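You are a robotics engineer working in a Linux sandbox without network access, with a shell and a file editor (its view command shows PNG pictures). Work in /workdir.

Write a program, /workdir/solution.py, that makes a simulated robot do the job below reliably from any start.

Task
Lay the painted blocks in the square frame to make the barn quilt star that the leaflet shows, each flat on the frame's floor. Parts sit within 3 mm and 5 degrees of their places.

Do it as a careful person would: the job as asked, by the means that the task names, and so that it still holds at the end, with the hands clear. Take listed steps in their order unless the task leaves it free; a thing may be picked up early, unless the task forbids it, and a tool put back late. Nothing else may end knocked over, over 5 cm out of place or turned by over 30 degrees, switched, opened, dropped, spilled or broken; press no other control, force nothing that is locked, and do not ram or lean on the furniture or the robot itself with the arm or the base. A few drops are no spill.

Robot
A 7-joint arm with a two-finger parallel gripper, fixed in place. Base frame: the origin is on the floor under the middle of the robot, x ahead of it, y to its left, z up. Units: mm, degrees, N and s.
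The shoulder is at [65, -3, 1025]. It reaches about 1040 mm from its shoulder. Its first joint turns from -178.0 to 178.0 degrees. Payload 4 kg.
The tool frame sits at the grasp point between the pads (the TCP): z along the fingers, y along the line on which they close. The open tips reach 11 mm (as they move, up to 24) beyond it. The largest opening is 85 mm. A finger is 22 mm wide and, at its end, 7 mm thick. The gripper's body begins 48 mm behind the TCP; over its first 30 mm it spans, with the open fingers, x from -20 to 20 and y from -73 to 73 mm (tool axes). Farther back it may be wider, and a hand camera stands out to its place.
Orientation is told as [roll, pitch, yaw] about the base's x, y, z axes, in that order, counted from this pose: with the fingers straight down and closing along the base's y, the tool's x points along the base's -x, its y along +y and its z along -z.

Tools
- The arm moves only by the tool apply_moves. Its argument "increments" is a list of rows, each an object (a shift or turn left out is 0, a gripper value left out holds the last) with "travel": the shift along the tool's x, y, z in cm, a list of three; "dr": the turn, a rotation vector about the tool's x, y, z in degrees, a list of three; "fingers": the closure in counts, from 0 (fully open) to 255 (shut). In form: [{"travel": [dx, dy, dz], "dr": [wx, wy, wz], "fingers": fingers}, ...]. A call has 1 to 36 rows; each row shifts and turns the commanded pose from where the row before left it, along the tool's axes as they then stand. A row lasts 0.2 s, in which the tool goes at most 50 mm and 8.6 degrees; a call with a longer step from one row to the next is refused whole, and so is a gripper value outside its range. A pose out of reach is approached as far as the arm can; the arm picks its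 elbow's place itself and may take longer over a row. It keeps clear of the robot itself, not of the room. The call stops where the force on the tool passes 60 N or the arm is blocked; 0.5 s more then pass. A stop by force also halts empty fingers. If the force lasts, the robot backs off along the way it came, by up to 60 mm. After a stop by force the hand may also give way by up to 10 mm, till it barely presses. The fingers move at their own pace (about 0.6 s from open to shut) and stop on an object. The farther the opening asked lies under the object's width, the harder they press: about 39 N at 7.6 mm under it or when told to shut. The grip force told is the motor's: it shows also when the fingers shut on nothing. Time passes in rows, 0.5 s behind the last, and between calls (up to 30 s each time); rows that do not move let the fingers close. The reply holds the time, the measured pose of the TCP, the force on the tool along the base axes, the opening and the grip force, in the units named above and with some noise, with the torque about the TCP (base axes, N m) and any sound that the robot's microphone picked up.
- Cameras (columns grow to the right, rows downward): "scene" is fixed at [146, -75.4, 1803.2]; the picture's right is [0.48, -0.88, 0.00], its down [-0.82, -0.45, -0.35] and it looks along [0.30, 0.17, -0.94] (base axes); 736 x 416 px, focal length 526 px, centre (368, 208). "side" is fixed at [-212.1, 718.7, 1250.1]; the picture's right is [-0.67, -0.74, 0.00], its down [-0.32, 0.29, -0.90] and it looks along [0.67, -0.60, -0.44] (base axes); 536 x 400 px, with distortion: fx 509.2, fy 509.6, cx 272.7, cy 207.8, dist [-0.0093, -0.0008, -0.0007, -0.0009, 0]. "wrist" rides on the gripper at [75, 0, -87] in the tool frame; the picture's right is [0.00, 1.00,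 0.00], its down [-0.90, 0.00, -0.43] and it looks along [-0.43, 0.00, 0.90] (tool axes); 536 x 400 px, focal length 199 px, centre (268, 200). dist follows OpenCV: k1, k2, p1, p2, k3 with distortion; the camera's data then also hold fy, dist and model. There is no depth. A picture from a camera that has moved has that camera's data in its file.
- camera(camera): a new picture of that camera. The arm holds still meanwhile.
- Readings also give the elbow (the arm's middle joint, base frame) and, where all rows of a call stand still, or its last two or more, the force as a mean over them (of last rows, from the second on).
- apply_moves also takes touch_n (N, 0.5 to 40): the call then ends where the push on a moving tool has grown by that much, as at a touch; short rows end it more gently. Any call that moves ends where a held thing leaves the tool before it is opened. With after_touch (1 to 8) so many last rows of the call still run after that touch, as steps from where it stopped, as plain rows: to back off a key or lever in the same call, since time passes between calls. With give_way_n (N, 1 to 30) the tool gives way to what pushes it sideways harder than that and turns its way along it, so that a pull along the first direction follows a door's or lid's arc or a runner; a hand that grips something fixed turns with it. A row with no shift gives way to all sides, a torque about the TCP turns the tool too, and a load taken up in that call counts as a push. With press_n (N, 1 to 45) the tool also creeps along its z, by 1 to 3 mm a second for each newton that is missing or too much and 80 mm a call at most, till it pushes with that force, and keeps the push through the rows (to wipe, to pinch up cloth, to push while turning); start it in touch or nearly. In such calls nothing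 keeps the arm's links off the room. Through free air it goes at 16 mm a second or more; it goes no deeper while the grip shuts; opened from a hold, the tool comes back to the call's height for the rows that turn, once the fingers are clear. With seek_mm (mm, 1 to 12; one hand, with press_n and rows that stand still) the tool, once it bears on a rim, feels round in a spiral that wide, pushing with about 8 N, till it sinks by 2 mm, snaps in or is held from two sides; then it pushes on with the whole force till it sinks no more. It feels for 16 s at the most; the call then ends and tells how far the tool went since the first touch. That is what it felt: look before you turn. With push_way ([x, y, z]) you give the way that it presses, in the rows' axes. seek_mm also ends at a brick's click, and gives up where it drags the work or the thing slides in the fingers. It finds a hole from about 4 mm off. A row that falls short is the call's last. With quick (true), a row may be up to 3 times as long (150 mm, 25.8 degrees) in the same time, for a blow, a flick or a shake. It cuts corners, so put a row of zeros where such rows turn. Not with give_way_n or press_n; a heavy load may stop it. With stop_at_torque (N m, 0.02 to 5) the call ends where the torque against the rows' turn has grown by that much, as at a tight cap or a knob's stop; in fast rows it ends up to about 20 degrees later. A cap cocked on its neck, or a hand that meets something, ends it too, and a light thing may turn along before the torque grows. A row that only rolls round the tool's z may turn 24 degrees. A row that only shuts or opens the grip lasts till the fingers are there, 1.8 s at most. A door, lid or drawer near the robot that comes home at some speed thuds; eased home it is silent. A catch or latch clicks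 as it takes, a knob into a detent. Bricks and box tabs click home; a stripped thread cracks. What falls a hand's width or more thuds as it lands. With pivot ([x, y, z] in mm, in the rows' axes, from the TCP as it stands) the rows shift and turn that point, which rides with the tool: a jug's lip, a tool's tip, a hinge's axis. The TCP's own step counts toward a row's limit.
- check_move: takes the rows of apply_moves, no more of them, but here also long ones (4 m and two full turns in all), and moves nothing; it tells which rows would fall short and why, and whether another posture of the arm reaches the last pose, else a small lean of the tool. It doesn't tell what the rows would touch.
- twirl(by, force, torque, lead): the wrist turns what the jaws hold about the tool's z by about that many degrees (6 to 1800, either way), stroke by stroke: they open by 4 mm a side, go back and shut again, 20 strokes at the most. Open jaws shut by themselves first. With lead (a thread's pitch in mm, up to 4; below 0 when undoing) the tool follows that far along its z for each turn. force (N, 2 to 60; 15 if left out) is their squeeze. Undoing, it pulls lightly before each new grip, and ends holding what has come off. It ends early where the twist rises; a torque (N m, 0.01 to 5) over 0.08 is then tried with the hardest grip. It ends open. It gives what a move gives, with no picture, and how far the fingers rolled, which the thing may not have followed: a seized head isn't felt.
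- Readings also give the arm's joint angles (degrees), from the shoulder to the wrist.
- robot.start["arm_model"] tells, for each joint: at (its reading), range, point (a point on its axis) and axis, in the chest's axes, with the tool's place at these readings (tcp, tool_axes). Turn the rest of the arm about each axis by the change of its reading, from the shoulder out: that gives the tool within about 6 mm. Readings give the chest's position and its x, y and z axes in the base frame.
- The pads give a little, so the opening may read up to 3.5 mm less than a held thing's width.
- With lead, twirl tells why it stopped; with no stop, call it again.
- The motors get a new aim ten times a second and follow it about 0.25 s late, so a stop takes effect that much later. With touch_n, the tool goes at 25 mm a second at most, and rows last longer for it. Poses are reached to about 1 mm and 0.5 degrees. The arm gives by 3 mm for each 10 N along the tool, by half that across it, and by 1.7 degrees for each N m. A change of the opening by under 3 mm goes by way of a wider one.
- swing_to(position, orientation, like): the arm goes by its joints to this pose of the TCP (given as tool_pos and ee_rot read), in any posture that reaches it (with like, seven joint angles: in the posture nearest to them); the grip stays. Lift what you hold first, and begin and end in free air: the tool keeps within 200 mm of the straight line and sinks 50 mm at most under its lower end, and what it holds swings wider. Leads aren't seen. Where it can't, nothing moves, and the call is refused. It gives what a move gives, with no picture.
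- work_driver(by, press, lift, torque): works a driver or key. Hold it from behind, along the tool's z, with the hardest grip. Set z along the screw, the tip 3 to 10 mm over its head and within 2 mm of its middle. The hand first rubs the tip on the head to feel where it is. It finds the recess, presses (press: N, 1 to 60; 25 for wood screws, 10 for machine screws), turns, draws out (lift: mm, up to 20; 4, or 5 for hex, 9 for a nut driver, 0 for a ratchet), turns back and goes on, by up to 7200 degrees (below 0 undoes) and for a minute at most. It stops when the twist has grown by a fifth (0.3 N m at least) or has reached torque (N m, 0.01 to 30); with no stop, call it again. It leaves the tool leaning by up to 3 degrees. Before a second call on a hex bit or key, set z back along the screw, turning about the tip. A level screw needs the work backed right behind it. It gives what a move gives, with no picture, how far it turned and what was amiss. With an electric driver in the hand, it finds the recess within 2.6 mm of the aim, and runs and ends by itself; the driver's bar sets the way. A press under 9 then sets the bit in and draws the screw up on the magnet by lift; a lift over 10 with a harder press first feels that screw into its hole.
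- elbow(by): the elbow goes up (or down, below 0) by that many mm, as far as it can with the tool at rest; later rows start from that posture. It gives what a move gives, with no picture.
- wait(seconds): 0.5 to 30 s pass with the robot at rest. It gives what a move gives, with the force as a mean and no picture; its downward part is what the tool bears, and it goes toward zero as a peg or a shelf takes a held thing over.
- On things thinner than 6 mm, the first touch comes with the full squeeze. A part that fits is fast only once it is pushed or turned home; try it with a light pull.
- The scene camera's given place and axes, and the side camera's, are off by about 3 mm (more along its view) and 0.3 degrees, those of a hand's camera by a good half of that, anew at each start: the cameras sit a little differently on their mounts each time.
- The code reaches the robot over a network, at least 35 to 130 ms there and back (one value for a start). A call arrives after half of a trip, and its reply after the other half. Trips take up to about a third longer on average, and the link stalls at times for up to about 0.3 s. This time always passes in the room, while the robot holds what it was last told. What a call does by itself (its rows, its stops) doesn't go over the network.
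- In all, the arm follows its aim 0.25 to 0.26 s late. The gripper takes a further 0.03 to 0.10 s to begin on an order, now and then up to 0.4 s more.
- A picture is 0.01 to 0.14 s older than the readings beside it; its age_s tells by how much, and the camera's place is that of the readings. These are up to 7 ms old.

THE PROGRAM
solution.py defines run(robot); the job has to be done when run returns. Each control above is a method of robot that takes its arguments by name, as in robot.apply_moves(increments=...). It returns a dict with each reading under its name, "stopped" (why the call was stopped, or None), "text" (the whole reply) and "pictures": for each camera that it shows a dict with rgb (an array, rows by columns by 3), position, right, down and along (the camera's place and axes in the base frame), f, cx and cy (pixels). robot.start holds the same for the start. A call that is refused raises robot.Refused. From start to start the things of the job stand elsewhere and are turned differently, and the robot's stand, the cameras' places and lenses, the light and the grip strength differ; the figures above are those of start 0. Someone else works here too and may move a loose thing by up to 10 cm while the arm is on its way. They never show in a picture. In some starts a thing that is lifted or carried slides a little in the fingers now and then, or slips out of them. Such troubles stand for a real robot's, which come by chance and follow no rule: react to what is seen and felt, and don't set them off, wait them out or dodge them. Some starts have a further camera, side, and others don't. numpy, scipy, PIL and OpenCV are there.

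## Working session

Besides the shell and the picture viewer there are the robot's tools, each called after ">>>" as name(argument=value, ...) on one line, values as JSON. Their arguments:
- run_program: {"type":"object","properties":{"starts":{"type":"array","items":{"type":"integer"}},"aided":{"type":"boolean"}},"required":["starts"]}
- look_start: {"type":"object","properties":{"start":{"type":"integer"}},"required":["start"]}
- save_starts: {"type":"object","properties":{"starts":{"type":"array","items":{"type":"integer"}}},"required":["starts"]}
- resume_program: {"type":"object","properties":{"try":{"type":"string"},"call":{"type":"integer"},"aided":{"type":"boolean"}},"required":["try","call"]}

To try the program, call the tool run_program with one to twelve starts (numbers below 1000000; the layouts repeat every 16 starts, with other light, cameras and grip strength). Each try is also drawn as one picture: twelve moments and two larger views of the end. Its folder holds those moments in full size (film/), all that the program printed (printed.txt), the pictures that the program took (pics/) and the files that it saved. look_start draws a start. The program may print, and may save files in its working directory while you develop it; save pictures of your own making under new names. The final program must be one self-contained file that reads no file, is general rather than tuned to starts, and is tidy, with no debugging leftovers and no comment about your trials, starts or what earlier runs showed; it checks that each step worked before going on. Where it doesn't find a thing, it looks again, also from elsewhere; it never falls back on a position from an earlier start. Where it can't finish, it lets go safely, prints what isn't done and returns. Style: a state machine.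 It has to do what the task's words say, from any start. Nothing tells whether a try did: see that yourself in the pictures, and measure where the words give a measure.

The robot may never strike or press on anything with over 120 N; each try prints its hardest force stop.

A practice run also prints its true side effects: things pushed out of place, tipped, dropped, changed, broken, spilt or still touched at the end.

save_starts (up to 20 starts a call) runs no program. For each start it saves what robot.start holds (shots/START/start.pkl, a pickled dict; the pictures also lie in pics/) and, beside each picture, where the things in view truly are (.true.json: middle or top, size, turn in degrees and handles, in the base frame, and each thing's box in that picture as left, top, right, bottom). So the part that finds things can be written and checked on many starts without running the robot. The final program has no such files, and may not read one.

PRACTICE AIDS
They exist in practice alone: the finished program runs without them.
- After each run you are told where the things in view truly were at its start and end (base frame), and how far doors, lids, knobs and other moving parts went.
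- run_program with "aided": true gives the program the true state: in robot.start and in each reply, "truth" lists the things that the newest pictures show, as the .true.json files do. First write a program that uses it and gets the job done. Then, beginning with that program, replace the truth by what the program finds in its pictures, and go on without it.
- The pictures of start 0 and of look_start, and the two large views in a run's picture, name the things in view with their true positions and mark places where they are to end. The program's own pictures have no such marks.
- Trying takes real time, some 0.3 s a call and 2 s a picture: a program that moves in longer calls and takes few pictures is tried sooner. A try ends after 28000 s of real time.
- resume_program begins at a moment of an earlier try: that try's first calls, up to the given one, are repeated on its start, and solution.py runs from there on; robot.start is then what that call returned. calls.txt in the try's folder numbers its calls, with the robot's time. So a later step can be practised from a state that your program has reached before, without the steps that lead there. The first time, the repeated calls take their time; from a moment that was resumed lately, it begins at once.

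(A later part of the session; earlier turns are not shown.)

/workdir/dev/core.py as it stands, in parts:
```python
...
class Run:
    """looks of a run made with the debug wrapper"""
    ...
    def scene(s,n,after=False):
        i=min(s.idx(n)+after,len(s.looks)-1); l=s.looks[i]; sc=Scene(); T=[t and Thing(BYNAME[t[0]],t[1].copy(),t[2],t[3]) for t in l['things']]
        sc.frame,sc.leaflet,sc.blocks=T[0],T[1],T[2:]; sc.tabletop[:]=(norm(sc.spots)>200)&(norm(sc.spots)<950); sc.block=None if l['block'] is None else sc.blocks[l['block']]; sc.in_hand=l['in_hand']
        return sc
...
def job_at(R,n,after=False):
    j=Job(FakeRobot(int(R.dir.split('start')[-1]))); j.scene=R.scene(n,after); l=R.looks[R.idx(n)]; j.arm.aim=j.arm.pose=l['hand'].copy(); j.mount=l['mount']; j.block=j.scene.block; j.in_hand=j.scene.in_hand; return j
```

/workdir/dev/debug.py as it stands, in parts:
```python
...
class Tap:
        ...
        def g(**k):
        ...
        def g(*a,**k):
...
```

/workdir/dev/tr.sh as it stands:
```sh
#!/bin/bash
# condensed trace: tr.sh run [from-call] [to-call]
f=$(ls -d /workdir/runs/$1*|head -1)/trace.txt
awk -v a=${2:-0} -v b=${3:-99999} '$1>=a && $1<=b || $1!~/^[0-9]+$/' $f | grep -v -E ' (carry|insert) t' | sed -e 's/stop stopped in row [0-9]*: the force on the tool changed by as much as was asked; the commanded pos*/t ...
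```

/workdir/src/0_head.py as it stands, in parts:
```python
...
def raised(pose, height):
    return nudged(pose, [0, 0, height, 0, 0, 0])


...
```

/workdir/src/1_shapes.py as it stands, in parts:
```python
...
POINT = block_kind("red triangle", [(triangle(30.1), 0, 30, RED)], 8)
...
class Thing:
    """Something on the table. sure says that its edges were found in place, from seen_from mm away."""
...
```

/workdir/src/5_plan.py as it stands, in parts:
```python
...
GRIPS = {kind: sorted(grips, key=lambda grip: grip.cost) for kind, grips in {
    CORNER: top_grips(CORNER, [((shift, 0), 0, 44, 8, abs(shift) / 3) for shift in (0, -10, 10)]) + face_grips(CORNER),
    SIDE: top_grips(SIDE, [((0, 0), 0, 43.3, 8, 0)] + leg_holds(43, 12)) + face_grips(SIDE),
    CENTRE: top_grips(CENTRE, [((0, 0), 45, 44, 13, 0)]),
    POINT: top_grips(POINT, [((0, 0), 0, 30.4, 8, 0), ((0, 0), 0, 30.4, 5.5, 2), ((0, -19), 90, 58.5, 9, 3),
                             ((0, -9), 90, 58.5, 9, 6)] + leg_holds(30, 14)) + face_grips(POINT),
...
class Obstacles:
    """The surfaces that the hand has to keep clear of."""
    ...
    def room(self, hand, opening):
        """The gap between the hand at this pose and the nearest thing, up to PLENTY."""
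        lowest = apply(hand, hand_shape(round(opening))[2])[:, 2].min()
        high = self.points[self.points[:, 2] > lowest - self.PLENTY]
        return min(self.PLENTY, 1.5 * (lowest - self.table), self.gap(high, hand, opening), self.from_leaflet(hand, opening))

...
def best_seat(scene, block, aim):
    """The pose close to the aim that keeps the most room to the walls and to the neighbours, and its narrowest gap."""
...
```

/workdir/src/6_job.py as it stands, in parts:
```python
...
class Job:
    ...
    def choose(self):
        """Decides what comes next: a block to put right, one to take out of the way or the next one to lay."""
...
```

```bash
                cost += self.laying_cost(grip, obstacles)
            if cost < best:
                best, self.direct, self.grip, self.opening = cost, direct, grip, opening
        return best

    def measure(self):
        """Measures the frame and the blocks in it from three sides."""
        self.count("checks of the star", 60)
        self.scene.measure(self.look_from_three_sides(self.scene.frame.place + RIM_HEIGHT * UP, 190))
        self.measured = True
        return self.choose

    def examine(self):
        """Looks at a block from three sides to learn how it lies."""
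        self.count("examinations of a block", 50)
        scene, block = self.scene, self.block
        views = self.look_from_three_sides(block.middle, 170)
        if block in scene.blocks:
            scene.examine(block, views)
            scene.blocks.remove(block)
            if block.sure:
                scene.add(block)
        return self.choose

    # ---- picking a block up

    def still_there(self):
        return self.block in self.scene.blocks and self.block.sure and not self.scene.frame_lost

    def approach(self):
        """Hovers over the block and makes sure of it and of the grip."""
        self.count("tries to reach a block", 120)
        self.travel(self.hover(backed(self.block.pose @ self.grip.hand, 22)), self.opening)
        self.look()
        if not self.still_there():
            return self.look_around
        if self.plan(self.direct) == np.inf:
            return self.choose
        error = difference(backed(self.block.pose @ self.grip.hand, 22), self.arm.aim)
        return self.grasp if norm(error[:2]) < 15 and norm(error[3:]) < 20 else self.approach

    def look_around(self):
        """Looks from higher up at the place where a block was expected."""
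        for twist in (0, 110, -110):
            if self.block.kind in self.scene.missing():
                self.travel(self.looking_at(self.block.middle, 290, twist), opening=85)
                self.look()
        return self.choose

    def grasp(self):
        arm, block, grip = self.arm, self.block, self.grip
        hand = block.pose @ grip.hand
        self.setbacks.update([block, grip])
        arm.move(self.hover(backed(hand, 22)), backed(hand, 22), opening=self.opening)
        touched = arm.move(hand, step=4, touch=4)
        if not touched:
            self.look()
        if touched or not self.still_there() or norm(difference(block.pose @ grip.hand, hand)) > 4:
            self.withdraw()
            block.sure &= not touched
            return self.choose if block in self.scene.blocks else self.look_around
        arm.settle(block.pose @ grip.hand, 0.6, 3)
        arm.fingers(0)
        if abs(arm.opening - grip.width) > 3:
            arm.fingers(self.opening)
            self.withdraw()
            block.sure = False
            return self.choose
        self.in_hand, arm.held_width = inverse(arm.pose) @ block.pose, grip.width
        self.look()
        self.slid = False
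        self.measured &= not self.scene.in_frame(block.place, 25)
        arm.move(raised(arm.aim, 22), step=6)
        return self.carry if self.direct else self.put_aside

    def withdraw(self):
        """Draws the empty fingers back and up, and looks."""
        arm = self.arm
        arm.move(backed(arm.aim, 16), step=4)
        arm.move(backed(arm.aim, 20), self.hover(backed(arm.aim, 34)))
        self.look()

    # ---- laying it down

    def holding(self, pose):
        """The pose of the hand that has the held block at this pose."""
        return pose @ inverse(self.in_hand)

    def held_seat(self):
        """The held block's pose in its slot, if it can be laid as it sits in the fingers, and its drop."""
        _, pose, drop = self.seat(inverse(self.in_hand), self.grip.width, self.obstacles())
        return None if self.slid else pose, drop

    def carry(self):
        """Brings the block over its slot, wherever the frame now stands."""
        self.count("tries to lay a block", 120)
        if self.scene.frame_lost:
            return self.regain_frame
        seat, _ = self.held_seat()
        if seat is None:
            return self.put_aside
        self.travel(self.hover(self.holding(seat)))
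        self.look()
        return self.insert if self.seat_still_at(seat) else self.carry

    def seat_still_at(self, seat):
        now, _ = self.held_seat()
        return now is not None and norm(difference(now, seat)) < 5 and not self.scene.frame_lost

    def insert(self):
        """Lowers the block to just over the edges round its slot, takes aim anew and lets it down in one go."""
        arm, scene, block = self.arm, self.scene, self.block
        seat, drop = self.held_seat()
        over = min(self.obstacles().top_near(seat[:3, 3], block.kind.radius + 8) - seat[2, 3], CORNER.height) + 3.5
        offset = [*self.RETRY_OFFSETS[self.setbacks[self.slot] % len(self.RETRY_OFFSETS)], 0, 0, 0, 0]
        self.measured = False
        if not arm.move(self.holding(raised(best_seat(scene, block, seat)[0], over)), step=4, touch=self.TOUCH):
            self.look()
            if self.seat_still_at(seat):
                seat, drop = self.held_seat()
                entry = nudged(best_seat(scene, block, seat)[0], offset)
                end = entry if block.kind is POINT else seat
                arm.settle(self.holding(raised(entry, over)), 0.6, 4)
                arm.move(*[self.holding(raised(pose, height)) for pose, height in
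                           ((entry, drop + 4.5), (end, drop + 2), (end, drop or -4))], step=1.3, touch=self.TOUCH)
                if (arm.pose @ self.in_hand)[2, 3] < seat[2, 3] + drop + 4:
                    return self.release
        self.setbacks[self.slot] += 1
        arm.move(self.hover(arm.aim), step=6)
        return self.carry if self.setbacks[self.slot] % 4 else self.put_aside

    def release(self):
        """Opens the fingers as far as there is room, draws them back and sees how the block lies."""
        arm, block, obstacles = self.arm, self.block, self.obstacles()
        spare = next((spare for spare in (10, 7) if obstacles.room(arm.pose, self.grip.width + spare) > 2), 4.5)
        block.pose, block.sure = self.scene.flattened(arm.pose @ self.in_hand), False
        if self.scene.in_frame(block.place):
            self.setbacks.clear()
        self.in_hand, arm.held_width = None, 0.0
        arm.fingers(self.grip.width + spare)
        self.withdraw()
        return self.choose if block in self.scene.blocks else self.look_around

    def resting_poses(self, spot):
        """The poses in which the held block may be set down at a spot of the table."""
        block, lying = self.block, set_down(self.grip.down)
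        height = self.scene.table - apply(lying, block.kind.corners)[:, 2].min()
        return [pose_of([*spot, height], yaw) @ lying for yaw in range(0, 360, 15)]

    def put_aside(self):
        """Sets the held block down on a free part of the table, turned so that it can be laid from there."""
        self.count("blocks set aside", 40)
        arm, scene, block, obstacles = self.arm, self.scene, self.block, self.obstacles()
        next_grips = [(grip.cost + self.laying_cost(grip, obstacles), grip) for grip in GRIPS[block.kind]
                      if block.kind is self.slot.kind and grip.lean < 1]

        def cost(pose):
            hand = self.holding(pose)
            room = obstacles.room(hand, self.grip.width + 10)
            afterwards = min([60] + [price + self.reach_cost(pose @ grip.hand) for price, grip in next_grips])
            return (self.reach_cost(hand) + 3 * (Obstacles.PLENTY - room) + afterwards + abs(arm.twist(hand) - arm.twist(arm.aim)) / 90
                    if room > 1 else np.inf)

        choices = (min(self.resting_poses(spot), key=cost) for spot in scene.free_spots(block, arm))
        pose = next((pose for pose in choices if cost(pose) < np.inf), None)
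        if pose is None:
            raise GiveUp("no free place on the table")
        self.travel(self.hover(self.holding(pose)))
        self.look()
        if self.obstacles().top_near(pose[:3, 3], block.kind.radius + 3) > scene.table:
            return self.put_aside
        arm.move(self.hover(self.holding(pose)), self.holding(raised(pose, 12)), step=12)
        arm.move(self.holding(raised(pose, -8)), step=1.5, touch=self.TOUCH)
        return self.release

    # ---- troubles and the end

    def slide(self):
        """Sets the shut fingertips on a block and slides it to the goal."""
        self.count("tries to slide a block into place", 40)
        arm, block, obstacles = self.arm, self.block, Obstacles(self.scene, self.block)
        self.setbacks[block] += 1
        shift = inverse(block.pose) @ self.goal
        top = apply(block.pose, block.kind.solids[-1].face_middles[1]) + tip_reach(0) * UP
        hand = min((arm.facing(top, twist) for twist in range(-135, 136, 15)),
                   key=lambda hand: self.reach_cost(hand) - 2 * obstacles.room(hand, 0))
        self.travel(self.hover(hand), opening=0)
        self.look()
        if not self.still_there() or norm(apply(block.pose, block.kind.solids[-1].face_middles[1])[:2] - top[:2]) > 4:
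            return self.choose
        arm.move(raised(hand, 5), step=8, touch=self.TOUCH) or arm.move(raised(hand, -5), step=1, touch=self.TOUCH)
        pressed, block.pose, motion = raised(arm.aim, -1.5), block.pose @ shift, block.pose @ shift @ inverse(block.pose)
        arm.move(pressed, motion @ pressed, raised(motion @ pressed, 6), step=1)
        self.measured = False
        self.withdraw()
        return self.choose

    def make_room(self):
        """Slides a block that the fingers cannot get round toward the open, or toward its slot."""
        scene, block = self.scene, self.block
        if scene.in_frame(block.place):
            target = (scene.frame.pose @ self.slot.aim)[:2, 3]
        else:
            target = scene.free_spots(block, self.arm)[0]
        way = target - block.place[:2]
        self.goal = nudged(block.pose, [*way * min(1.0, 30 / max(norm(way), 1.0)), 0, 0, 0, 0])
        return self.slide

    def recover_from_slip(self):
        self.count("blocks that slipped from the fingers", 25)
        arm, scene, block = self.arm, self.scene, self.block
        block.pose = scene.flattened(arm.pose @ self.in_hand)
        self.in_hand, arm.held_width, self.measured = None, 0.0, False
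        scene.blocks.remove(block)
        arm.move(raised(arm.aim, 50), step=10)
        arm.fingers(85)
        self.look()
        return self.look_around

    def back_off(self):
        """Gets clear after the arm was stopped."""
        self.count("stops of the arm", 15)
        arm = self.arm
        self.measured = False
        arm.move(raised(arm.aim, 60), step=15)
        if self.held:
            return self.put_aside
        if not self.tries["searches of the table"]:
            return self.begin
        self.travel(self.overview(arm.bearing(arm.pose[:3, 3])[0], 0, 400))
        arm.unwind(arm.aim)
        return self.survey

    def finish(self):
        self.travel(self.overview(self.arm.bearing(self.scene.frame.place)[0], 0, 380))
        print("The star is laid.")

    def give_up(self, reason):
        """Sets down what is held, takes the hand up and tells what is left to do."""
        arm = self.arm
        with contextlib.suppress(GiveUp, Slipped, Blocked, self.robot.Refused):
            self.tries.clear()
            state = self.put_aside
            while self.held:
                state = state()
        with contextlib.suppress(Slipped, Blocked, self.robot.Refused):
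            if self.held:
                arm.move(raised(arm.aim, self.scene.table - arm.aim[2, 3]), step=3, touch=self.TOUCH)
                arm.held_width = 0.0
                arm.fingers(arm.opening + 10)
            arm.move(raised(arm.aim, 80), step=10)
        left = collections.Counter(slot.kind.name for slot in self.slots if not self.occupant(slot, self.IN_PLACE))
        print(f"Not finished ({reason}). Not in place: {', '.join(f'{count} x {name}' for name, count in left.items())}.")


def run(robot):
    Job(robot).run()
EOF
cat > /tmp/ed.py <<'EOF'
s=open('/workdir/dev/debug.py').read()
s=s.replace("('approach','examine','release','look_around','put_aside')","('approach','examine','release','look_around','put_aside','slide','make_room')")
s=s.replace("""            if name=='check' and job.direct: tap.P('   PLACED',job.slots.index(job.slot),fmt(job.slot.error(job.scene.frame,job.block)),job.block.sure,job.scene.frame.sure)
            if name=='inspect':
                for sl in job.slots:
                    o=job.occupant(sl,8,15); tap.P('   final',sl.kind.name[:4],o and fmt(sl.error(job.scene.frame,o)[[0,1,5]]))
""","""            def err(sl,o):
                e=difference(o.pose,sl.nearest(job.scene.frame,o,sl.place)); q=(job.scene.frame.pose)[:3,:3]; return np.r_[(q.T@e[:3])[:2],e[5]]
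            if name in('release','slide') and job.scene.in_frame(job.block.place):
                sl=min((q for q in job.slots if q.kind is job.block.kind),key=lambda q:norm(err(q,job.block)[:2])); tap.P('   PLACED',job.slots.index(sl),fmt(err(sl,job.block)),job.block.sure,job.scene.frame.sure)
            if name=='measure':
                E={k:(err(sl,o),o.sure) for k,sl in enumerate(job.slots) for o in [job.occupant(sl,(8,15))] if o}
                tap.P('   measured',len(E),'worst',' '.join('%d:%s%s'%(k,fmt(e),'' if su else '?') for k,(e,su) in sorted(E.items(),key=lambda it:-max(norm(it[1][0][:2]),abs(it[1][0][2])*.6)-9*(not it[1][1]))[:3]))
""")
s=s.replace("insert release check put_aside recover_from_slip back_off inspect finish drag topple press nudge free_block","insert release put_aside recover_from_slip back_off measure finish slide make_room regain_frame give_up")
s=s.replace("b0=list(s.blocks); lk()","b0=list(s.blocks); s0=job.slid; v=lk()")
s=s.replace("if norm(d)>1.2: tap.P('   in hand',fmt(d))","if job.slid and not s0: tap.P('   SLID',fmt(d))")
s=s.replace("'searching the table'","'searches of the table'").replace("fmt(b.place),b.sure)\n","fmt(b.place),b.sure)\n        return v\n")
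s=s.replace("dict(job.tries)","' '.join('%s=%d'%(k.replace('tries to ','')[:14],v) for k,v in job.tries.items() if v>1)")
open('/workdir/dev/debug.py','w').write(s)
EOF
python /tmp/ed.py; sed -i 's/(carry|check|insert)/(carry|insert)/' dev/tr.sh; ./build.sh; cd dev; python - <<'EOF'
from core import *
for k in BLOCKS: print(k.name,len(GRIPS[k]),[(round(g.lean),round(angle_between(g.down,-UP))) for g in GRIPS[k] if g.width==k.height and g.cost>=25 and g.down[2]>-1][::4])
R=Run('012_start6')
for n in (26,52,127,270,293,388,417,442,468,499,538):
    j=job_at(R,n,True); j.in_hand=None; t=time.time(); j.measured=True; st=j.choose(); print(n,st.__name__,j.slots.index(j.slot),j.block.kind.name,j.direct,j.grip.width,round(j.grip.cost),j.seat(j.grip.hand,j.grip.width,Obstacles(j.scene,j.block))[::2],'%.2fs'%(time.time()-t))
EOF
```

```text
1756 solution.py
blue square 204 [(41, 49), (41, 49), (41, 49), (41, 49), (41, 49), (41, 49), (41, 49), (41, 49), (42, 48), (42, 48), (42, 48), (42, 48)]
cream triangle 126 [(39, 51), (41, 49), (41, 49), (41, 49), (42, 48), (42, 48), (42, 48), (42, 49), (42, 48), (42, 48), (42, 48), (43, 48)]
centre block 52 []
red triangle 204 [(42, 49), (42, 48), (43, 48), (44, 54), (47, 49), (49, 41), (50, 41), (54, 38), (54, 38), (55, 46), (57, 33), (65, 28)]
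26 approach 0 blue square True 44 0 (np.float64(0.15775473584873737), 0) 0.17s
52 approach 1 blue square True 44 0 (np.float64(0.22927886421204607), 0) 0.17s
127 approach 4 cream triangle True 43.3 0 (np.float64(0.8332853338500004), 0) 0.16s
270 approach 9 red triangle True 30.4 0 (np.float64(0.3356677166812252), 0) 0.15s
293 approach 10 red triangle True 58.5 11 (np.float64(5.915320278104763), 0) 0.29sTraceback (most recent call last):
  File "<stdin>", line 5, in <module>
AttributeError: 'NoneType' object has no attribute 'width'
```

```bash
cd /workdir/dev; python - <<'EOF'
from core import *
R=Run('012_start6')
for n in (293,388,417,442,468,499,538):
    j=job_at(R,n,True); j.in_hand=None; t=time.time(); j.measured=True; st=j.choose()
    nb=Thing(j.slot.kind,j.scene.frame.pose@j.slot.aim)
    print(n,st.__name__,j.slots.index(j.slot),j.block.kind.name,'gap %.2f'%best_seat(j.scene,nb,nb.pose)[1],'%.2fs'%(time.time()-t))
    obs=Obstacles(j.scene)
    print('   ',[(round(g.width),round(g.cost),[(round(obs.room(raised(nb.pose@g.hand,d),g.width+4.5),1)) for d in (0,5,8,11)]) for g in GRIPS[POINT] if g.lean<1][::2][:4])
EOF
```

```text
293 approach 10 red triangle gap 1.04 0.35s
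    [(30, 0, [np.float64(-3.2), np.float64(-2.6), np.float64(0.4), np.float64(3.4)]), (30, 2, [np.float64(-3.2), np.float64(-0.1), np.float64(2.9), np.float64(5.9)]), (58, 3, [np.float64(4.2), np.float64(4.2), np.float64(4.2), np.float64(4.2)]), (58, 6, [np.float64(-2.8), np.float64(-2.8), np.float64(0.2), np.float64(3.2)])]
388 slide 11 blue square gap 0.66 0.14s
    [(30, 0, [np.float64(4.4), 8.0, 8.0, 8.0]), (30, 2, [np.float64(6.9), 8.0, 8.0, 8.0]), (58, 3, [np.float64(-3.2), np.float64(-2.8), np.float64(0.2), np.float64(3.2)]), (58, 6, [np.float64(-3.1), np.float64(-2.8), np.float64(0.2), np.float64(3.2)])]
417 approach 12 red triangle gap 1.34 0.20s
    [(30, 0, [np.float64(-2.7), np.float64(-2.6), np.float64(0.4), np.float64(3.4)]), (30, 2, [np.float64(-2.7), np.float64(-0.1), np.float64(2.9), np.float64(5.9)]), (58, 3, [np.float64(4.1), np.float64(4.1), np.float64(4.1), np.float64(4.1)]), (58, 6, [np.float64(-2.9), np.float64(-2.8), np.float64(0.2), np.float64(3.2)])]
442 approach 13 red triangle gap 0.86 0.14s
    [(30, 0, [np.float64(4.4), 8.0, 8.0, 8.0]), (30, 2, [np.float64(6.9), 8.0, 8.0, 8.0]), (58, 3, [np.float64(-3.0), np.float64(-2.8), np.float64(0.2), np.float64(2.8)]), (58, 6, [np.float64(-3.8), np.float64(-2.8), np.float64(0.2), np.float64(2.8)])]
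468 approach 14 red triangle gap 1.12 0.16s
    [(30, 0, [np.float64(-3.2), np.float64(-2.6), np.float64(0.4), np.float64(3.4)]), (30, 2, [np.float64(-3.2), np.float64(-0.1), np.float64(2.9), np.float64(5.9)]), (58, 3, [np.float64(3.1), np.float64(3.1), np.float64(3.1), np.float64(3.1)]), (58, 6, [np.float64(-3.9), np.float64(-2.8), np.float64(0.2), np.float64(3.1)])]
499 approach 15 red triangle gap 1.14 0.14s
    [(30, 0, [np.float64(4.4), 8.0, 8.0, 8.0]), (30, 2, [np.float64(6.9), 8.0, 8.0, 8.0]), (58, 3, [np.float64(-3.1), np.float64(-2.8), np.float64(0.2), np.float64(3.2)]), (58, 6, [np.float64(-3.6), np.float64(-2.8), np.float64(0.2), np.float64(3.2)])]
538 approach 16 red triangle gap 0.95 0.13s
    [(30, 0, [np.float64(-2.8), np.float64(-2.6), np.float64(0.4), np.float64(3.4)]), (30, 2, [np.float64(-2.8), np.float64(-0.1), np.float64(2.9), np.float64(5.9)]), (58, 3, [np.float64(-3.4), np.float64(-2.8), np.float64(0.2), np.float64(3.2)]), (58, 6, [np.float64(-3.1), np.float64(-2.8), np.float64(0.2), np.float64(3.2)])]
```

>>> run_program(starts=[0,1,3,4,5,8,9,10], aided=true)

```text
start 0: the program ran to its end; ended at 1839 s after 1042 calls; force stops 0; side effects: none; picture: runs/014_start0/film.png
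truly, at the start (base frame, mm): square quilt frame middle [528.0, 100.0, 757.0], turned -90.0 degrees; blue square block middle [360.0, -274.0, 749.0], turned 125.0 degrees; large cream triangle middle [524.0, -270.0, 749.0], turned 81.0 degrees; small red triangle middle [661.0, -210.0, 755.0], turned -26.0 degrees; small red triangle middle [597.0, -111.0, 755.0], turned -40.0 degrees; blue square block middle [372.0, 150.0, 749.0], turned 142.0 degrees; large cream triangle middle [485.0, -72.0, 749.0], turned -57.0 degrees; small red triangle middle [675.0, -102.0, 755.0], turned -79.0 degrees; small red triangle middle [330.0, 68.0, 755.0], turned 137.0 degrees; blue square block middle [337.0, 488.0, 749.0], turned 54.0 degrees; large cream triangle middle [593.0, 275.0, 749.0], turned 116.0 degrees; small red triangle middle [616.0, 372.0, 755.0], turned 136.0 degrees; small red triangle middle [527.0, 438.0, 755.0], turned -57.0 degrees; blue square block middle [387.0, 316.0, 749.0], turned -71.0 degrees; large cream triangle middle [473.0, 314.0, 749.0], turned 62.0 degrees; small red triangle middle [697.0, 402.0, 755.0], turned -171.0 degrees
truly, at the end (base frame, mm): square quilt frame middle [528.0, 100.0, 757.0], turned -90.0 degrees; blue square block middle [596.0, 32.0, 776.0], turned 180.0 degrees; large cream triangle middle [529.0, 31.0, 776.0], turned 0.0 degrees; small red triangle middle [584.0, 65.0, 782.0], turned 135.0 degrees; small red triangle middle [471.0, 134.0, 782.0], turned -45.0 degrees; blue square block middle [460.0, 168.0, 776.0], turned 90.0 degrees; large cream triangle middle [597.0, 98.0, 776.0], turned 90.0 degrees; small red triangle middle [471.0, 67.0, 782.0], turned -134.0 degrees; small red triangle middle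 [493.0, 157.0, 782.0], turned 135.0 degrees; blue square block middle [596.0, 168.0, 776.0], turned 0.0 degrees; large cream triangle middle [526.0, 169.0, 776.0], turned 180.0 degrees; small red triangle middle [495.0, 44.0, 782.0], turned 45.0 degrees; small red triangle middle [560.0, 44.0, 782.0], turned -45.0 degrees; blue square block middle [460.0, 32.0, 776.0], turned -90.0 degrees; large cream triangle middle [459.0, 100.0, 776.0], turned -90.0 degrees; small red triangle middle [585.0, 134.0, 782.0], turned 45.0 degrees
Not finished (too many tries to slide a block into place). Not in place: 2 x cream triangle.

start 1: the program ran to its end; ended at 814 s after 496 calls; force stops 0; side effects: none; picture: runs/014_start1/film.png
truly, at the start (base frame, mm): square quilt frame middle [524.0, 12.0, 757.0], turned -99.0 degrees; blue square block middle [313.0, -315.0, 749.0], turned -5.0 degrees; large cream triangle middle [405.0, -496.0, 749.0], turned 131.0 degrees; small red triangle middle [567.0, -278.0, 755.0], turned 109.0 degrees; small red triangle middle [620.0, -385.0, 755.0], turned 110.0 degrees; blue square block middle [334.0, 173.0, 749.0], turned -5.0 degrees; large cream triangle middle [481.0, -190.0, 749.0], turned -107.0 degrees; small red triangle middle [601.0, -160.0, 755.0], turned -9.0 degrees; small red triangle middle [445.0, -362.0, 755.0], turned 109.0 degrees; blue square block middle [427.0, 271.0, 749.0], turned -84.0 degrees; large cream triangle middle [323.0, 322.0, 749.0], turned 134.0 degrees; small red triangle middle [780.0, 329.0, 755.0], turned 86.0 degrees; small red triangle middle [536.0, 199.0, 755.0], turned -47.0 degrees; blue square block middle [420.0, 379.0, 749.0], turned 177.0 degrees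; large cream triangle middle [319.0, -89.0, 749.0], turned -37.0 degrees; small red triangle middle [328.0, 446.0, 755.0], turned -57.0 degrees
truly, at the end (base frame, mm): square quilt frame middle [524.0, 12.0, 757.0], turned -99.0 degrees; blue square block middle [602.0, 69.0, 776.0], turned -9.0 degrees; large cream triangle middle [514.0, -55.0, 776.0], turned -9.0 degrees; small red triangle middle [462.0, -11.0, 782.0], turned -143.0 degrees; small red triangle middle [575.0, -31.0, 782.0], turned 126.0 degrees; blue square block middle [468.0, 90.0, 776.0], turned -9.0 degrees; large cream triangle middle [591.0, -1.0, 776.0], turned 81.0 degrees; small red triangle middle [473.0, 54.0, 782.0], turned -54.0 degrees; small red triangle middle [482.0, -37.0, 782.0], turned 36.0 degrees; blue square block middle [447.0, -45.0, 776.0], turned -99.0 degrees; large cream triangle middle [457.0, 24.0, 776.0], turned -99.0 degrees; small red triangle middle [567.0, 64.0, 782.0], turned -144.0 degrees; small red triangle middle [499.0, 74.0, 782.0], turned 126.0 degrees; blue square block middle [581.0, -66.0, 776.0], turned 171.0 degrees; large cream triangle middle [533.0, 80.0, 776.0], turned 171.0 degrees; small red triangle middle [586.0, 37.0, 782.0], turned 36.0 degrees
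The star is laid.

start 3: the program ran to its end; ended at 716 s after 447 calls; force stops 0; side effects: none; picture: runs/014_start3/film.png
truly, at the start (base frame, mm): square quilt frame middle [441.0, 443.0, 757.0], turned 134.0 degrees; blue square block middle [527.0, 37.0, 749.0], turned -59.0 degrees; large cream triangle middle [720.0, 146.0, 749.0], turned 177.0 degrees; small red triangle middle [723.0, 280.0, 755.0], turned 67.0 degrees; small red triangle middle [651.0, 332.0, 755.0], turned -86.0 degrees; blue square block middle [72.0, 564.0, 749.0], turned 80.0 degrees; large cream triangle middle [622.0, 85.0, 749.0], turned 42.0 degrees; small red triangle middle [866.0, 336.0, 755.0], turned -67.0 degrees; small red triangle middle [552.0, 302.0, 755.0], turned 98.0 degrees; blue square block middle [122.0, 480.0, 749.0], turned -60.0 degrees; large cream triangle middle [347.0, 724.0, 749.0], turned -54.0 degrees; small red triangle middle [171.0, 402.0, 755.0], turned 168.0 degrees; small red triangle middle [202.0, 699.0, 755.0], turned -6.0 degrees; blue square block middle [238.0, 336.0, 749.0], turned -89.0 degrees; large cream triangle middle [216.0, 506.0, 749.0], turned 167.0 degrees; small red triangle middle [122.0, 626.0, 755.0], turned 170.0 degrees
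truly, at the end (base frame, mm): square quilt frame middle [441.0, 443.0, 757.0], turned 134.0 degrees; blue square block middle [536.0, 440.0, 776.0], turned -46.0 degrees; large cream triangle middle [391.0, 396.0, 776.0], turned -46.0 degrees; small red triangle middle [422.0, 379.0, 782.0], turned -91.0 degrees; small red triangle middle [376.0, 460.0, 782.0], turned 179.0 degrees; blue square block middle [438.0, 347.0, 776.0], turned 43.0 degrees; large cream triangle middle [391.0, 491.0, 776.0], turned -136.0 degrees; small red triangle middle [505.0, 457.0, 782.0], turned 179.0 degrees; small red triangle middle [425.0, 508.0, 782.0], turned -91.0 degrees; blue square block middle [344.0, 445.0, 776.0], turned -46.0 degrees; large cream triangle middle [487.0, 393.0, 776.0], turned 44.0 degrees; small red triangle middle [377.0, 428.0, 782.0], turned -2.0 degrees; small red triangle middle [455.0, 380.0, 782.0], turned 89.0 degrees; blue square block middle [443.0, 539.0, 776.0], turned -136.0 degrees; large cream triangle middle [491.0, 490.0, 776.0], turned 134.0 degrees; small red triangle middle [503.0, 424.0, 782.0], turned -2.0 degrees
The star is laid.

start 4: the program ran to its end; ended at 736 s after 455 calls; force stops 0; side effects: none; picture: runs/014_start4/film.png
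truly, at the start (base frame, mm): square quilt frame middle [446.0, 64.0, 757.0], turned -86.0 degrees; blue square block middle [324.0, -376.0, 749.0], turned 68.0 degrees; large cream triangle middle [684.0, -248.0, 749.0], turned 80.0 degrees; small red triangle middle [451.0, -177.0, 755.0], turned 175.0 degrees; small red triangle middle [628.0, 110.0, 755.0], turned -107.0 degrees; blue square block middle [323.0, 585.0, 749.0], turned -164.0 degrees; large cream triangle middle [373.0, -276.0, 749.0], turned 95.0 degrees; small red triangle middle [516.0, -290.0, 755.0], turned 178.0 degrees; small red triangle middle [574.0, -126.0, 755.0], turned 129.0 degrees; blue square block middle [298.0, 283.0, 749.0], turned 116.0 degrees; large cream triangle middle [667.0, 457.0, 749.0], turned -155.0 degrees; small red triangle middle [665.0, 347.0, 755.0], turned -52.0 degrees; small red triangle middle [397.0, 440.0, 755.0], turned -116.0 degrees; blue square block middle [280.0, 106.0, 749.0], turned 98.0 degrees; large cream triangle middle [478.0, 261.0, 749.0], turned -112.0 degrees; small red triangle middle [388.0, 291.0, 755.0], turned -81.0 degrees
truly, at the end (base frame, mm): square quilt frame middle [446.0, 64.0, 757.0], turned -86.0 degrees; blue square block middle [383.0, -9.0, 776.0], turned 94.0 degrees; large cream triangle middle [378.0, 58.0, 776.0], turned -86.0 degrees; small red triangle middle [386.0, 93.0, 782.0], turned -41.0 degrees; small red triangle middle [500.0, 101.0, 782.0], turned 49.0 degrees; blue square block middle [519.0, 1.0, 776.0], turned -176.0 degrees; large cream triangle middle [437.0, 132.0, 776.0], turned -176.0 degrees; small red triangle middle [416.0, 5.0, 782.0], turned 50.0 degrees; small red triangle middle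 [475.0, 123.0, 782.0], turned -131.0 degrees; blue square block middle [373.0, 127.0, 776.0], turned 94.0 degrees; large cream triangle middle [451.0, -5.0, 776.0], turned 4.0 degrees; small red triangle middle [391.0, 26.0, 782.0], turned -131.0 degrees; small red triangle middle [484.0, 9.0, 782.0], turned -40.0 degrees; blue square block middle [509.0, 137.0, 776.0], turned 94.0 degrees; large cream triangle middle [514.0, 69.0, 776.0], turned 94.0 degrees; small red triangle middle [407.0, 117.0, 782.0], turned 139.0 degrees
The star is laid.

start 5: the program ran to its end; ended at 1397 s after 808 calls; force stops 0; side effects: none; picture: runs/014_start5/film.png
truly, at the start (base frame, mm): square quilt frame middle [546.0, 90.0, 757.0], turned -88.0 degrees; blue square block middle [558.0, -191.0, 749.0], turned 165.0 degrees; large cream triangle middle [415.0, -272.0, 749.0], turned -118.0 degrees; small red triangle middle [660.0, -86.0, 755.0], turned 139.0 degrees; small red triangle middle [379.0, 56.0, 755.0], turned -122.0 degrees; blue square block middle [366.0, 536.0, 749.0], turned 63.0 degrees; large cream triangle middle [533.0, -101.0, 749.0], turned -90.0 degrees; small red triangle middle [618.0, -270.0, 755.0], turned -105.0 degrees; small red triangle middle [762.0, -206.0, 755.0], turned 150.0 degrees; blue square block middle [380.0, 377.0, 749.0], turned -138.0 degrees; large cream triangle middle [569.0, 388.0, 749.0], turned 2.0 degrees; small red triangle middle [527.0, 268.0, 755.0], turned 104.0 degrees; small red triangle middle [770.0, 487.0, 755.0], turned -138.0 degrees; blue square block middle [383.0, 275.0, 749.0], turned -94.0 degrees; large cream triangle middle [368.0, 144.0, 749.0], turned -176.0 degrees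; small red triangle middle [662.0, 352.0, 755.0], turned 151.0 degrees
truly, at the end (base frame, mm): square quilt frame middle [546.0, 90.0, 757.0], turned -88.0 degrees; blue square block middle [475.0, 155.0, 776.0], turned -178.0 degrees; large cream triangle middle [478.0, 87.0, 776.0], turned -88.0 degrees; small red triangle middle [510.0, 144.0, 782.0], turned 137.0 degrees; small red triangle middle [601.0, 126.0, 782.0], turned 47.0 degrees; blue square block middle [617.0, 24.0, 776.0], turned 2.0 degrees; large cream triangle middle [548.0, 21.0, 776.0], turned 2.0 degrees; small red triangle middle [514.0, 31.0, 782.0], turned 47.0 degrees; small red triangle middle [583.0, 34.0, 782.0], turned -42.0 degrees; blue square block middle [481.0, 19.0, 776.0], turned -178.0 degrees; large cream triangle middle [540.0, 158.0, 776.0], turned -178.0 degrees; small red triangle middle [577.0, 148.0, 782.0], turned -133.0 degrees; small red triangle middle [603.0, 57.0, 782.0], turned 137.0 degrees; blue square block middle [612.0, 160.0, 776.0], turned -88.0 degrees; large cream triangle middle [615.0, 89.0, 776.0], turned 92.0 degrees; small red triangle middle [491.0, 53.0, 782.0], turned -132.0 degrees
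The star is laid.

start 8: the program ran to its end; ended at 835 s after 545 calls; force stops 0; side effects: none; picture: runs/014_start8/film.png
truly, at the start (base frame, mm): square quilt frame middle [479.0, 392.0, 757.0], turned 47.0 degrees; blue square block middle [589.0, -4.0, 749.0], turned -147.0 degrees; large cream triangle middle [650.0, 143.0, 749.0], turned 121.0 degrees; small red triangle middle [391.0, 152.0, 755.0], turned 117.0 degrees; small red triangle middle [693.0, 242.0, 755.0], turned -103.0 degrees; blue square block middle [158.0, 451.0, 749.0], turned 107.0 degrees; large cream triangle middle [746.0, 328.0, 749.0], turned -51.0 degrees; small red triangle middle [600.0, 229.0, 755.0], turned -36.0 degrees; small red triangle middle [676.0, 405.0, 755.0], turned 142.0 degrees; blue square block middle [158.0, 714.0, 749.0], turned -96.0 degrees; large cream triangle middle [123.0, 550.0, 749.0], turned 32.0 degrees; small red triangle middle [213.0, 779.0, 755.0], turned -79.0 degrees; small red triangle middle [286.0, 692.0, 755.0], turned -96.0 degrees; blue square block middle [352.0, 261.0, 749.0], turned -171.0 degrees; large cream triangle middle [350.0, 583.0, 749.0], turned -4.0 degrees; small red triangle middle [269.0, 421.0, 755.0], turned 95.0 degrees
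truly, at the end (base frame, mm): square quilt frame middle [479.0, 392.0, 757.0], turned 47.0 degrees; blue square block middle [482.0, 296.0, 776.0], turned -133.0 degrees; large cream triangle middle [427.0, 436.0, 776.0], turned -133.0 degrees; small red triangle middle [415.0, 374.0, 782.0], turned 2.0 degrees; small red triangle middle [464.0, 327.0, 782.0], turned -88.0 degrees; blue square block middle [383.0, 388.0, 776.0], turned 47.0 degrees; large cream triangle middle [530.0, 346.0, 776.0], turned 47.0 degrees; small red triangle middle [459.0, 456.0, 782.0], turned -88.0 degrees; small red triangle middle [493.0, 456.0, 782.0], turned 92.0 degrees; blue square block middle [575.0, 395.0, 776.0], turned -133.0 degrees; large cream triangle middle [431.0, 343.0, 776.0], turned -43.0 degrees; small red triangle middle [542.0, 409.0, 782.0], turned -178.0 degrees; small red triangle middle [545.0, 378.0, 782.0], turned 2.0 degrees; blue square block middle [475.0, 487.0, 776.0], turned -133.0 degrees; large cream triangle middle [527.0, 439.0, 776.0], turned 137.0 degrees; small red triangle middle [414.0, 405.0, 782.0], turned -178.0 degrees
The star is laid.

start 9: the program ran to its end; ended at 358 s after 246 calls; force stops 0; side effects: none; picture: runs/014_start9/film.png
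truly, at the start (base frame, mm): square quilt frame middle [501.0, 113.0, 757.0], turned -179.0 degrees; blue square block middle [281.0, -183.0, 749.0], turned 135.0 degrees; large cream triangle middle [431.0, -192.0, 749.0], turned -10.0 degrees; small red triangle middle [492.0, -56.0, 755.0], turned 59.0 degrees; small red triangle middle [331.0, 84.0, 755.0], turned 124.0 degrees; blue square block middle [560.0, 467.0, 749.0], turned 121.0 degrees; large cream triangle middle [535.0, -152.0, 749.0], turned 70.0 degrees; small red triangle middle [615.0, -67.0, 755.0], turned -1.0 degrees; small red triangle middle [604.0, -249.0, 755.0], turned -26.0 degrees; blue square block middle [369.0, 351.0, 749.0], turned -153.0 degrees; large cream triangle middle [379.0, 512.0, 749.0], turned 87.0 degrees; small red triangle middle [657.0, 545.0, 755.0], turned -167.0 degrees; small red triangle middle [692.0, 428.0, 755.0], turned -154.0 degrees; blue square block middle [343.0, 261.0, 749.0], turned 167.0 degrees; large cream triangle middle [477.0, 276.0, 749.0], turned -167.0 degrees; small red triangle middle [589.0, 299.0, 755.0], turned 106.0 degrees
truly, at the end (base frame, mm): square quilt frame middle [501.0, 113.0, 757.0], turned -179.0 degrees; blue square block middle [569.0, 45.0, 776.0], turned -179.0 degrees; large cream triangle middle [433.0, 113.0, 776.0], turned -90.0 degrees; small red triangle middle [558.0, 147.0, 782.0], turned 45.0 degrees; small red triangle middle [358.0, 101.0, 755.0], turned 113.0 degrees; blue square block middle [434.0, 44.0, 776.0], turned 90.0 degrees; large cream triangle middle [501.0, 181.0, 776.0], turned -179.0 degrees; small red triangle middle [615.0, -67.0, 755.0], turned -1.0 degrees; small red triangle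 middle [604.0, -249.0, 755.0], turned -26.0 degrees; blue square block middle [433.0, 180.0, 776.0], turned -179.0 degrees; large cream triangle middle [503.0, 44.0, 776.0], turned 1.0 degrees; small red triangle middle [657.0, 545.0, 755.0], turned -167.0 degrees; small red triangle middle [692.0, 428.0, 755.0], turned -154.0 degrees; blue square block middle [568.0, 181.0, 776.0], turned 90.0 degrees; large cream triangle middle [570.0, 113.0, 776.0], turned 90.0 degrees; small red triangle middle [589.0, 299.0, 755.0], turned 106.0 degrees
CRASH "solution.py", line 1644, in recover_from_slip
    block.pose = scene.flattened(arm.pose @ self.in_hand)
                                 ~~~~~~~~~^~~~~~~~~~~~~~
ValueError: matmul: Input operand 1 does not have enough dimensions (has 0, gufunc core with signature (n?,k),(k,m?)->(n?,m?) requires 1)

start 10: the program ran to its end; ended at 820 s after 514 calls; force stops 0; side effects: none; picture: runs/014_start10/film.png
truly, at the start (base frame, mm): square quilt frame middle [372.0, 427.0, 757.0], turned -125.0 degrees; blue square block middle [540.0, 333.0, 749.0], turned 53.0 degrees; large cream triangle middle [596.0, 166.0, 749.0], turned 71.0 degrees; small red triangle middle [611.0, 287.0, 755.0], turned -123.0 degrees; small red triangle middle [304.0, 254.0, 755.0], turned -44.0 degrees; blue square block middle [13.0, 457.0, 749.0], turned -138.0 degrees; large cream triangle middle [516.0, 26.0, 749.0], turned 18.0 degrees; small red triangle middle [669.0, 105.0, 755.0], turned -132.0 degrees; small red triangle middle [488.0, 268.0, 755.0], turned 165.0 degrees; blue square block middle [223.0, 305.0, 749.0], turned -95.0 degrees; large cream triangle middle [297.0, 620.0, 749.0], turned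 70.0 degrees; small red triangle middle [257.0, 826.0, 755.0], turned 106.0 degrees; small red triangle middle [231.0, 560.0, 755.0], turned 115.0 degrees; blue square block middle [-37.0, 734.0, 749.0], turned 178.0 degrees; large cream triangle middle [63.0, 590.0, 749.0], turned 113.0 degrees; small red triangle middle [213.0, 658.0, 755.0], turned 56.0 degrees
truly, at the end (base frame, mm): square quilt frame middle [372.0, 427.0, 757.0], turned -125.0 degrees; blue square block middle [278.0, 409.0, 776.0], turned 55.0 degrees; large cream triangle middle [317.0, 468.0, 776.0], turned -125.0 degrees; small red triangle middle [312.0, 398.0, 782.0], turned 10.0 degrees; small red triangle middle [377.0, 493.0, 782.0], turned 100.0 degrees; blue square block middle [389.0, 332.0, 776.0], turned -125.0 degrees; large cream triangle middle [428.0, 388.0, 776.0], turned 55.0 degrees; small red triangle middle [398.0, 366.0, 782.0], turned 100.0 degrees; small red triangle middle [306.0, 433.0, 782.0], turned -169.0 degrees; blue square block middle [355.0, 521.0, 776.0], turned -125.0 degrees; large cream triangle middle [412.0, 482.0, 776.0], turned 145.0 degrees; small red triangle middle [433.0, 454.0, 782.0], turned -170.0 degrees; small red triangle middle [345.0, 488.0, 782.0], turned -80.0 degrees; blue square block middle [467.0, 443.0, 776.0], turned 145.0 degrees; large cream triangle middle [332.0, 371.0, 776.0], turned -35.0 degrees; small red triangle middle [367.0, 361.0, 782.0], turned -80.0 degrees
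The star is laid.
```

```bash
cd /workdir; grep -l truly -r runs/014_start1 --include=*.txt --include=*.json | head; for s in 0 5; do echo == $s; dev/tr.sh 014_start$s | grep -v -E 'approach|touch|release|grasp' | head -70; done
```

```text
== 0
0 begin t0
2 find_frame t8
4 find_leaflet t9
6 feel_floor t11
12 calibrate t23
24 mount [75.9 0.6 -89.0] frame [528.1 99.9 740.0 90.1]
24 survey t42
50 PLACED 0 [0.7 1.0 0.1] True True
69 PLACED 1 [-0.7 0.4 0.0] True True
89 PLACED 2 [-0.8 -1.0 0.2] True True
108 PLACED 3 [0.8 -1.4 -0.2] True True
120 SLID [2.1 0.5 0.3 0.0 0.1 0.1]
120 put_aside t177 crea [529.9 169.4 814.2 -179.9 0.1]
146 PLACED 4 [0.7 1.5 0.1] True True
157 frame moved [-0.7 1.6 -0.1]
164 PLACED 5 [-0.6 1.0 0.1] True True
184 PLACED 6 [-0.8 0.3 0.0] True True
203 PLACED 7 [-0.3 -0.7 0.0] True True
223 PLACED 8 [0.4 0.9 0.0] True True
242 PLACED 9 [0.6 0.7 0.1] True True
260 PLACED 10 [0.5 -0.1 -0.0] True True
281 PLACED 11 [0.8 0.5 0.2] True True
281 measure t410
287 measured 12 worst 5:[0.2 1.0 0.1] 1:[-0.8 0.7 -0.1] 9:[0.5 0.8 0.4]
298 stop stopped in row 7: the held thing left the tool; the commanded pose is now the measured one [589.9, 267.6, 830.2] [2.5, -1.2, 2.8]
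298 recover_from_slip t439
301 new red [625.5 353.2 740.0] True
301 look_around t442 red [571.8 262.4 740.0 106.1 0.0]
321 PLACED 12 [-0.9 -0.9 -0.1] True True
359 put_aside t521 red [560.9 42.9 789.4 -44.8 0.5]
367 measure t532
373 measured 13 worst 6:[-0.9 1.3 0.1] 1:[-0.9 0.9 -0.2] 9:[0.7 1.0 0.3]
399 PLACED 13 [0.1 2.2 1.0] True True
419 PLACED 14 [-1.2 0.3 0.1] True True
429 SLID [-1.9 0.3 -0.3 0.2 -0.1 -1.9]
429 put_aside t632 red [584.9 135.7 812.9 47.1 0.1]
455 PLACED 15 [0.7 0.3 0.1] True True
475 PLACED 16 [0.0 -0.5 -0.4] True True
475 measure t697
481 measured 17 worst 4:[0.9 -4.1 0.0] 6:[-1.0 1.5 0.1] 14:[-1.5 0.7 0.2]
481 slide t709 crea [531.9 168.6 767.0 -179.9 0.0]
489 PLACED 4 [1.4 -1.3 -0.2] True True
489 measure t725
495 measured 16 worst 7:[5.1 -0.8 0.1] 6:[-1.0 1.7 0.0] 14:[-1.6 0.6 0.4]
495 slide t738 crea [596.6 105.0 767.0 90.1 0.0]
503 PLACED 7 [-0.7 -1.8 0.3] True True
503 measure t756
509 measured 16 worst 7:[-2.3 -0.9 0.1] 6:[-1.1 1.5 -0.0] 14:[-1.5 0.9 -0.3]
509 slide t768 crea [596.7 97.9 767.0 90.2 0.0]
517 PLACED 7 [-1.5 -0.5 0.1] True True
517 measure t783
523 measured 16 worst 7:[3.9 -0.5 0.2] 14:[-1.7 0.9 -0.1] 6:[-1.0 1.4 0.1]
523 slide t796 crea [596.3 104.1 767.0 90.2 0.0]
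531 PLACED 7 [-0.2 -1.0 0.2] True True
531 measure t811
537 measured 16 worst 14:[-1.6 1.4 -0.1] 6:[-1.0 1.7 0.0] 7:[-1.7 -0.1 0.2]
537 slide t823 red [562.2 156.2 767.0 -135.6 0.0]
545 PLACED 16 [0.1 0.8 -0.3] True True
545 measure t838
551 measured 15 worst 6:[-1.0 2.1 0.1] 14:[-1.6 1.4 -0.3] 9:[0.3 1.4 -0.2]
551 slide t851 crea [525.8 31.1 767.0 0.1 0.0]
559 PLACED 6 [-2.7 -1.1 -0.1] True True
559 measure t868
565 measured 16 worst 7:[4.1 -0.1 0.2] 14:[-1.7 1.2 0.0] 9:[0.2 1.5 -0.2]
565 slide t880 crea [595.9 104.1 767.0 90.3 0.0]
573 PLACED 7 [-0.7 -1.7 0.2] True True
573 measure t898
579 measured 16 worst 7:[-3.2 -0.5 0.3] 14:[-1.6 1.3 -0.0] 9:[0.2 1.6 -0.1]
579 slide t910 crea [596.4 96.8 767.0 90.4 0.0]
587 PLACED 7 [-1.0 -0.6 0.1] True True
== 5
0 begin t0
2 find_frame t10
4 find_leaflet t11
6 feel_floor t12
12 calibrate t25
24 mount [73.5 -0.6 -83.5] frame [546.3 89.9 740.3 2.1]
24 survey t44
61 PLACED 0 [-0.6 0.6 -0.2] True True
83 PLACED 1 [-0.2 0.8 -0.0] True True
112 PLACED 2 [-0.2 -0.6 0.1] True True
132 PLACED 3 [0.6 -0.9 -0.1] True True
150 PLACED 4 [0.5 -1.1 0.1] True True
177 PLACED 5 [0.1 0.5 0.1] True True
197 PLACED 6 [-0.9 0.5 0.1] True True
204 examine t302 crea [526.1 -103.4 740.3 135.0 0.0]
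230 PLACED 7 [0.2 -0.4 -0.1] True True
249 PLACED 8 [0.4 0.4 0.2] True True
276 PLACED 9 [-0.1 -0.5 -0.3] True True
276 measure t411
282 measured 10 worst 0:[-1.2 0.6 -0.1] 4:[0.3 -1.1 0.0] 5:[0.7 0.3 0.2]
282 slide t423 blue [609.7 160.4 767.3 2.0 0.0]
290 PLACED 0 [1.3 -0.2 0.1] True True
313 PLACED 10 [-0.8 1.1 0.3] True True
333 PLACED 11 [-0.6 1.3 0.3] True True
357 PLACED 12 [-0.7 0.6 0.1] True True
376 PLACED 13 [-0.3 -0.5 0.6] True True
399 PLACED 14 [-0.9 -0.9 -0.8] True True
399 measure t594
405 measured 15 worst 11:[-1.0 1.7 0.5] 14:[-0.4 -1.7 -0.6] 13:[-0.1 -1.2 0.6]
432 PLACED 15 [0.7 -0.9 0.2] True True
441 put_aside t658 red [770.8 487.1 740.3 -137.9 0.0]
479 PLACED 16 [0.5 0.2 0.4] True True
479 measure t708
485 measured 16 worst 5:[5.3 0.7 0.1] 11:[-1.2 1.9 0.3] 4:[0.7 -1.9 0.3]
485 slide t720 crea [549.0 158.5 767.3 -177.8 0.0]
493 PLACED 5 [1.9 1.2 -0.3] True True
493 measure t738
499 measured 16 worst 5:[3.6 0.6 -0.0] 4:[0.9 -3.0 0.2] 11:[-1.5 1.1 -0.1]
499 slide t750 crea [614.9 89.5 767.3 92.4 0.0]
501 new crea [796.8 -124.4 740.3] True
507 PLACED 4 [0.2 2.1 0.4] True True
507 measure t765
513 measured 16 worst 5:[3.7 0.9 -0.1] 4:[0.0 2.8 0.1] 11:[-1.5 1.2 -0.2]
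513 slide t778 crea [613.6 95.1 767.3 92.3 0.0]
521 PLACED 4 [1.4 2.4 0.3] True True
521 measure t793
527 measured 16 worst 5:[4.3 0.5 -0.0] 11:[-1.5 1.0 0.0] 4:[0.8 1.4 0.0]
527 slide t805 crea [547.9 158.3 767.3 -177.9 0.0]
535 PLACED 5 [1.9 1.1 -0.4] True True
535 measure t823
541 measured 15 worst 5:[3.9 0.7 -0.0] 11:[-1.5 1.0 -0.1] 14:[-0.6 -1.4 -0.4]
541 slide t836 crea [547.3 158.5 767.3 -177.8 0.0]
549 PLACED 5 [1.9 1.0 -0.5] True True
549 measure t854
555 measured 15 worst 5:[4.1 0.9 -0.0] 11:[-1.6 0.9 -0.2] 14:[-0.6 -1.4 0.1]
555 slide t866 crea [547.8 158.6 767.3 -177.9 0.0]
563 PLACED 5 [1.9 0.8 -0.6] True True
563 measure t884
569 measured 15 worst 5:[3.5 0.2 0.0] 11:[-1.6 0.4 0.1] 14:[-0.4 -1.4 -0.1]
569 slide t896 crea [547.1 157.9 767.3 -177.8 0.0]
577 PLACED 5 [1.7 1.1 -0.4] True True
577 measure t913
583 measured 15 worst 5:[4.3 0.4 -0.0] 11:[-1.5 0.5 -0.1] 14:[-0.4 -1.1 -0.2]
583 slide t925 crea [547.8 158.1 767.3 -177.9 0.0]
591 PLACED 5 [1.6 1.1 -0.3] True True
591 measure t943
597 measured 15 worst 5:[2.9 0.6 0.1] 14:[-0.5 -1.6 -0.2] 11:[-1.6 0.3 -0.3]
597 slide t955 crea [546.5 158.5 767.3 -177.8 0.0]
605 PLACED 5 [1.6 1.0 -0.3] True True
605 measure t973
```

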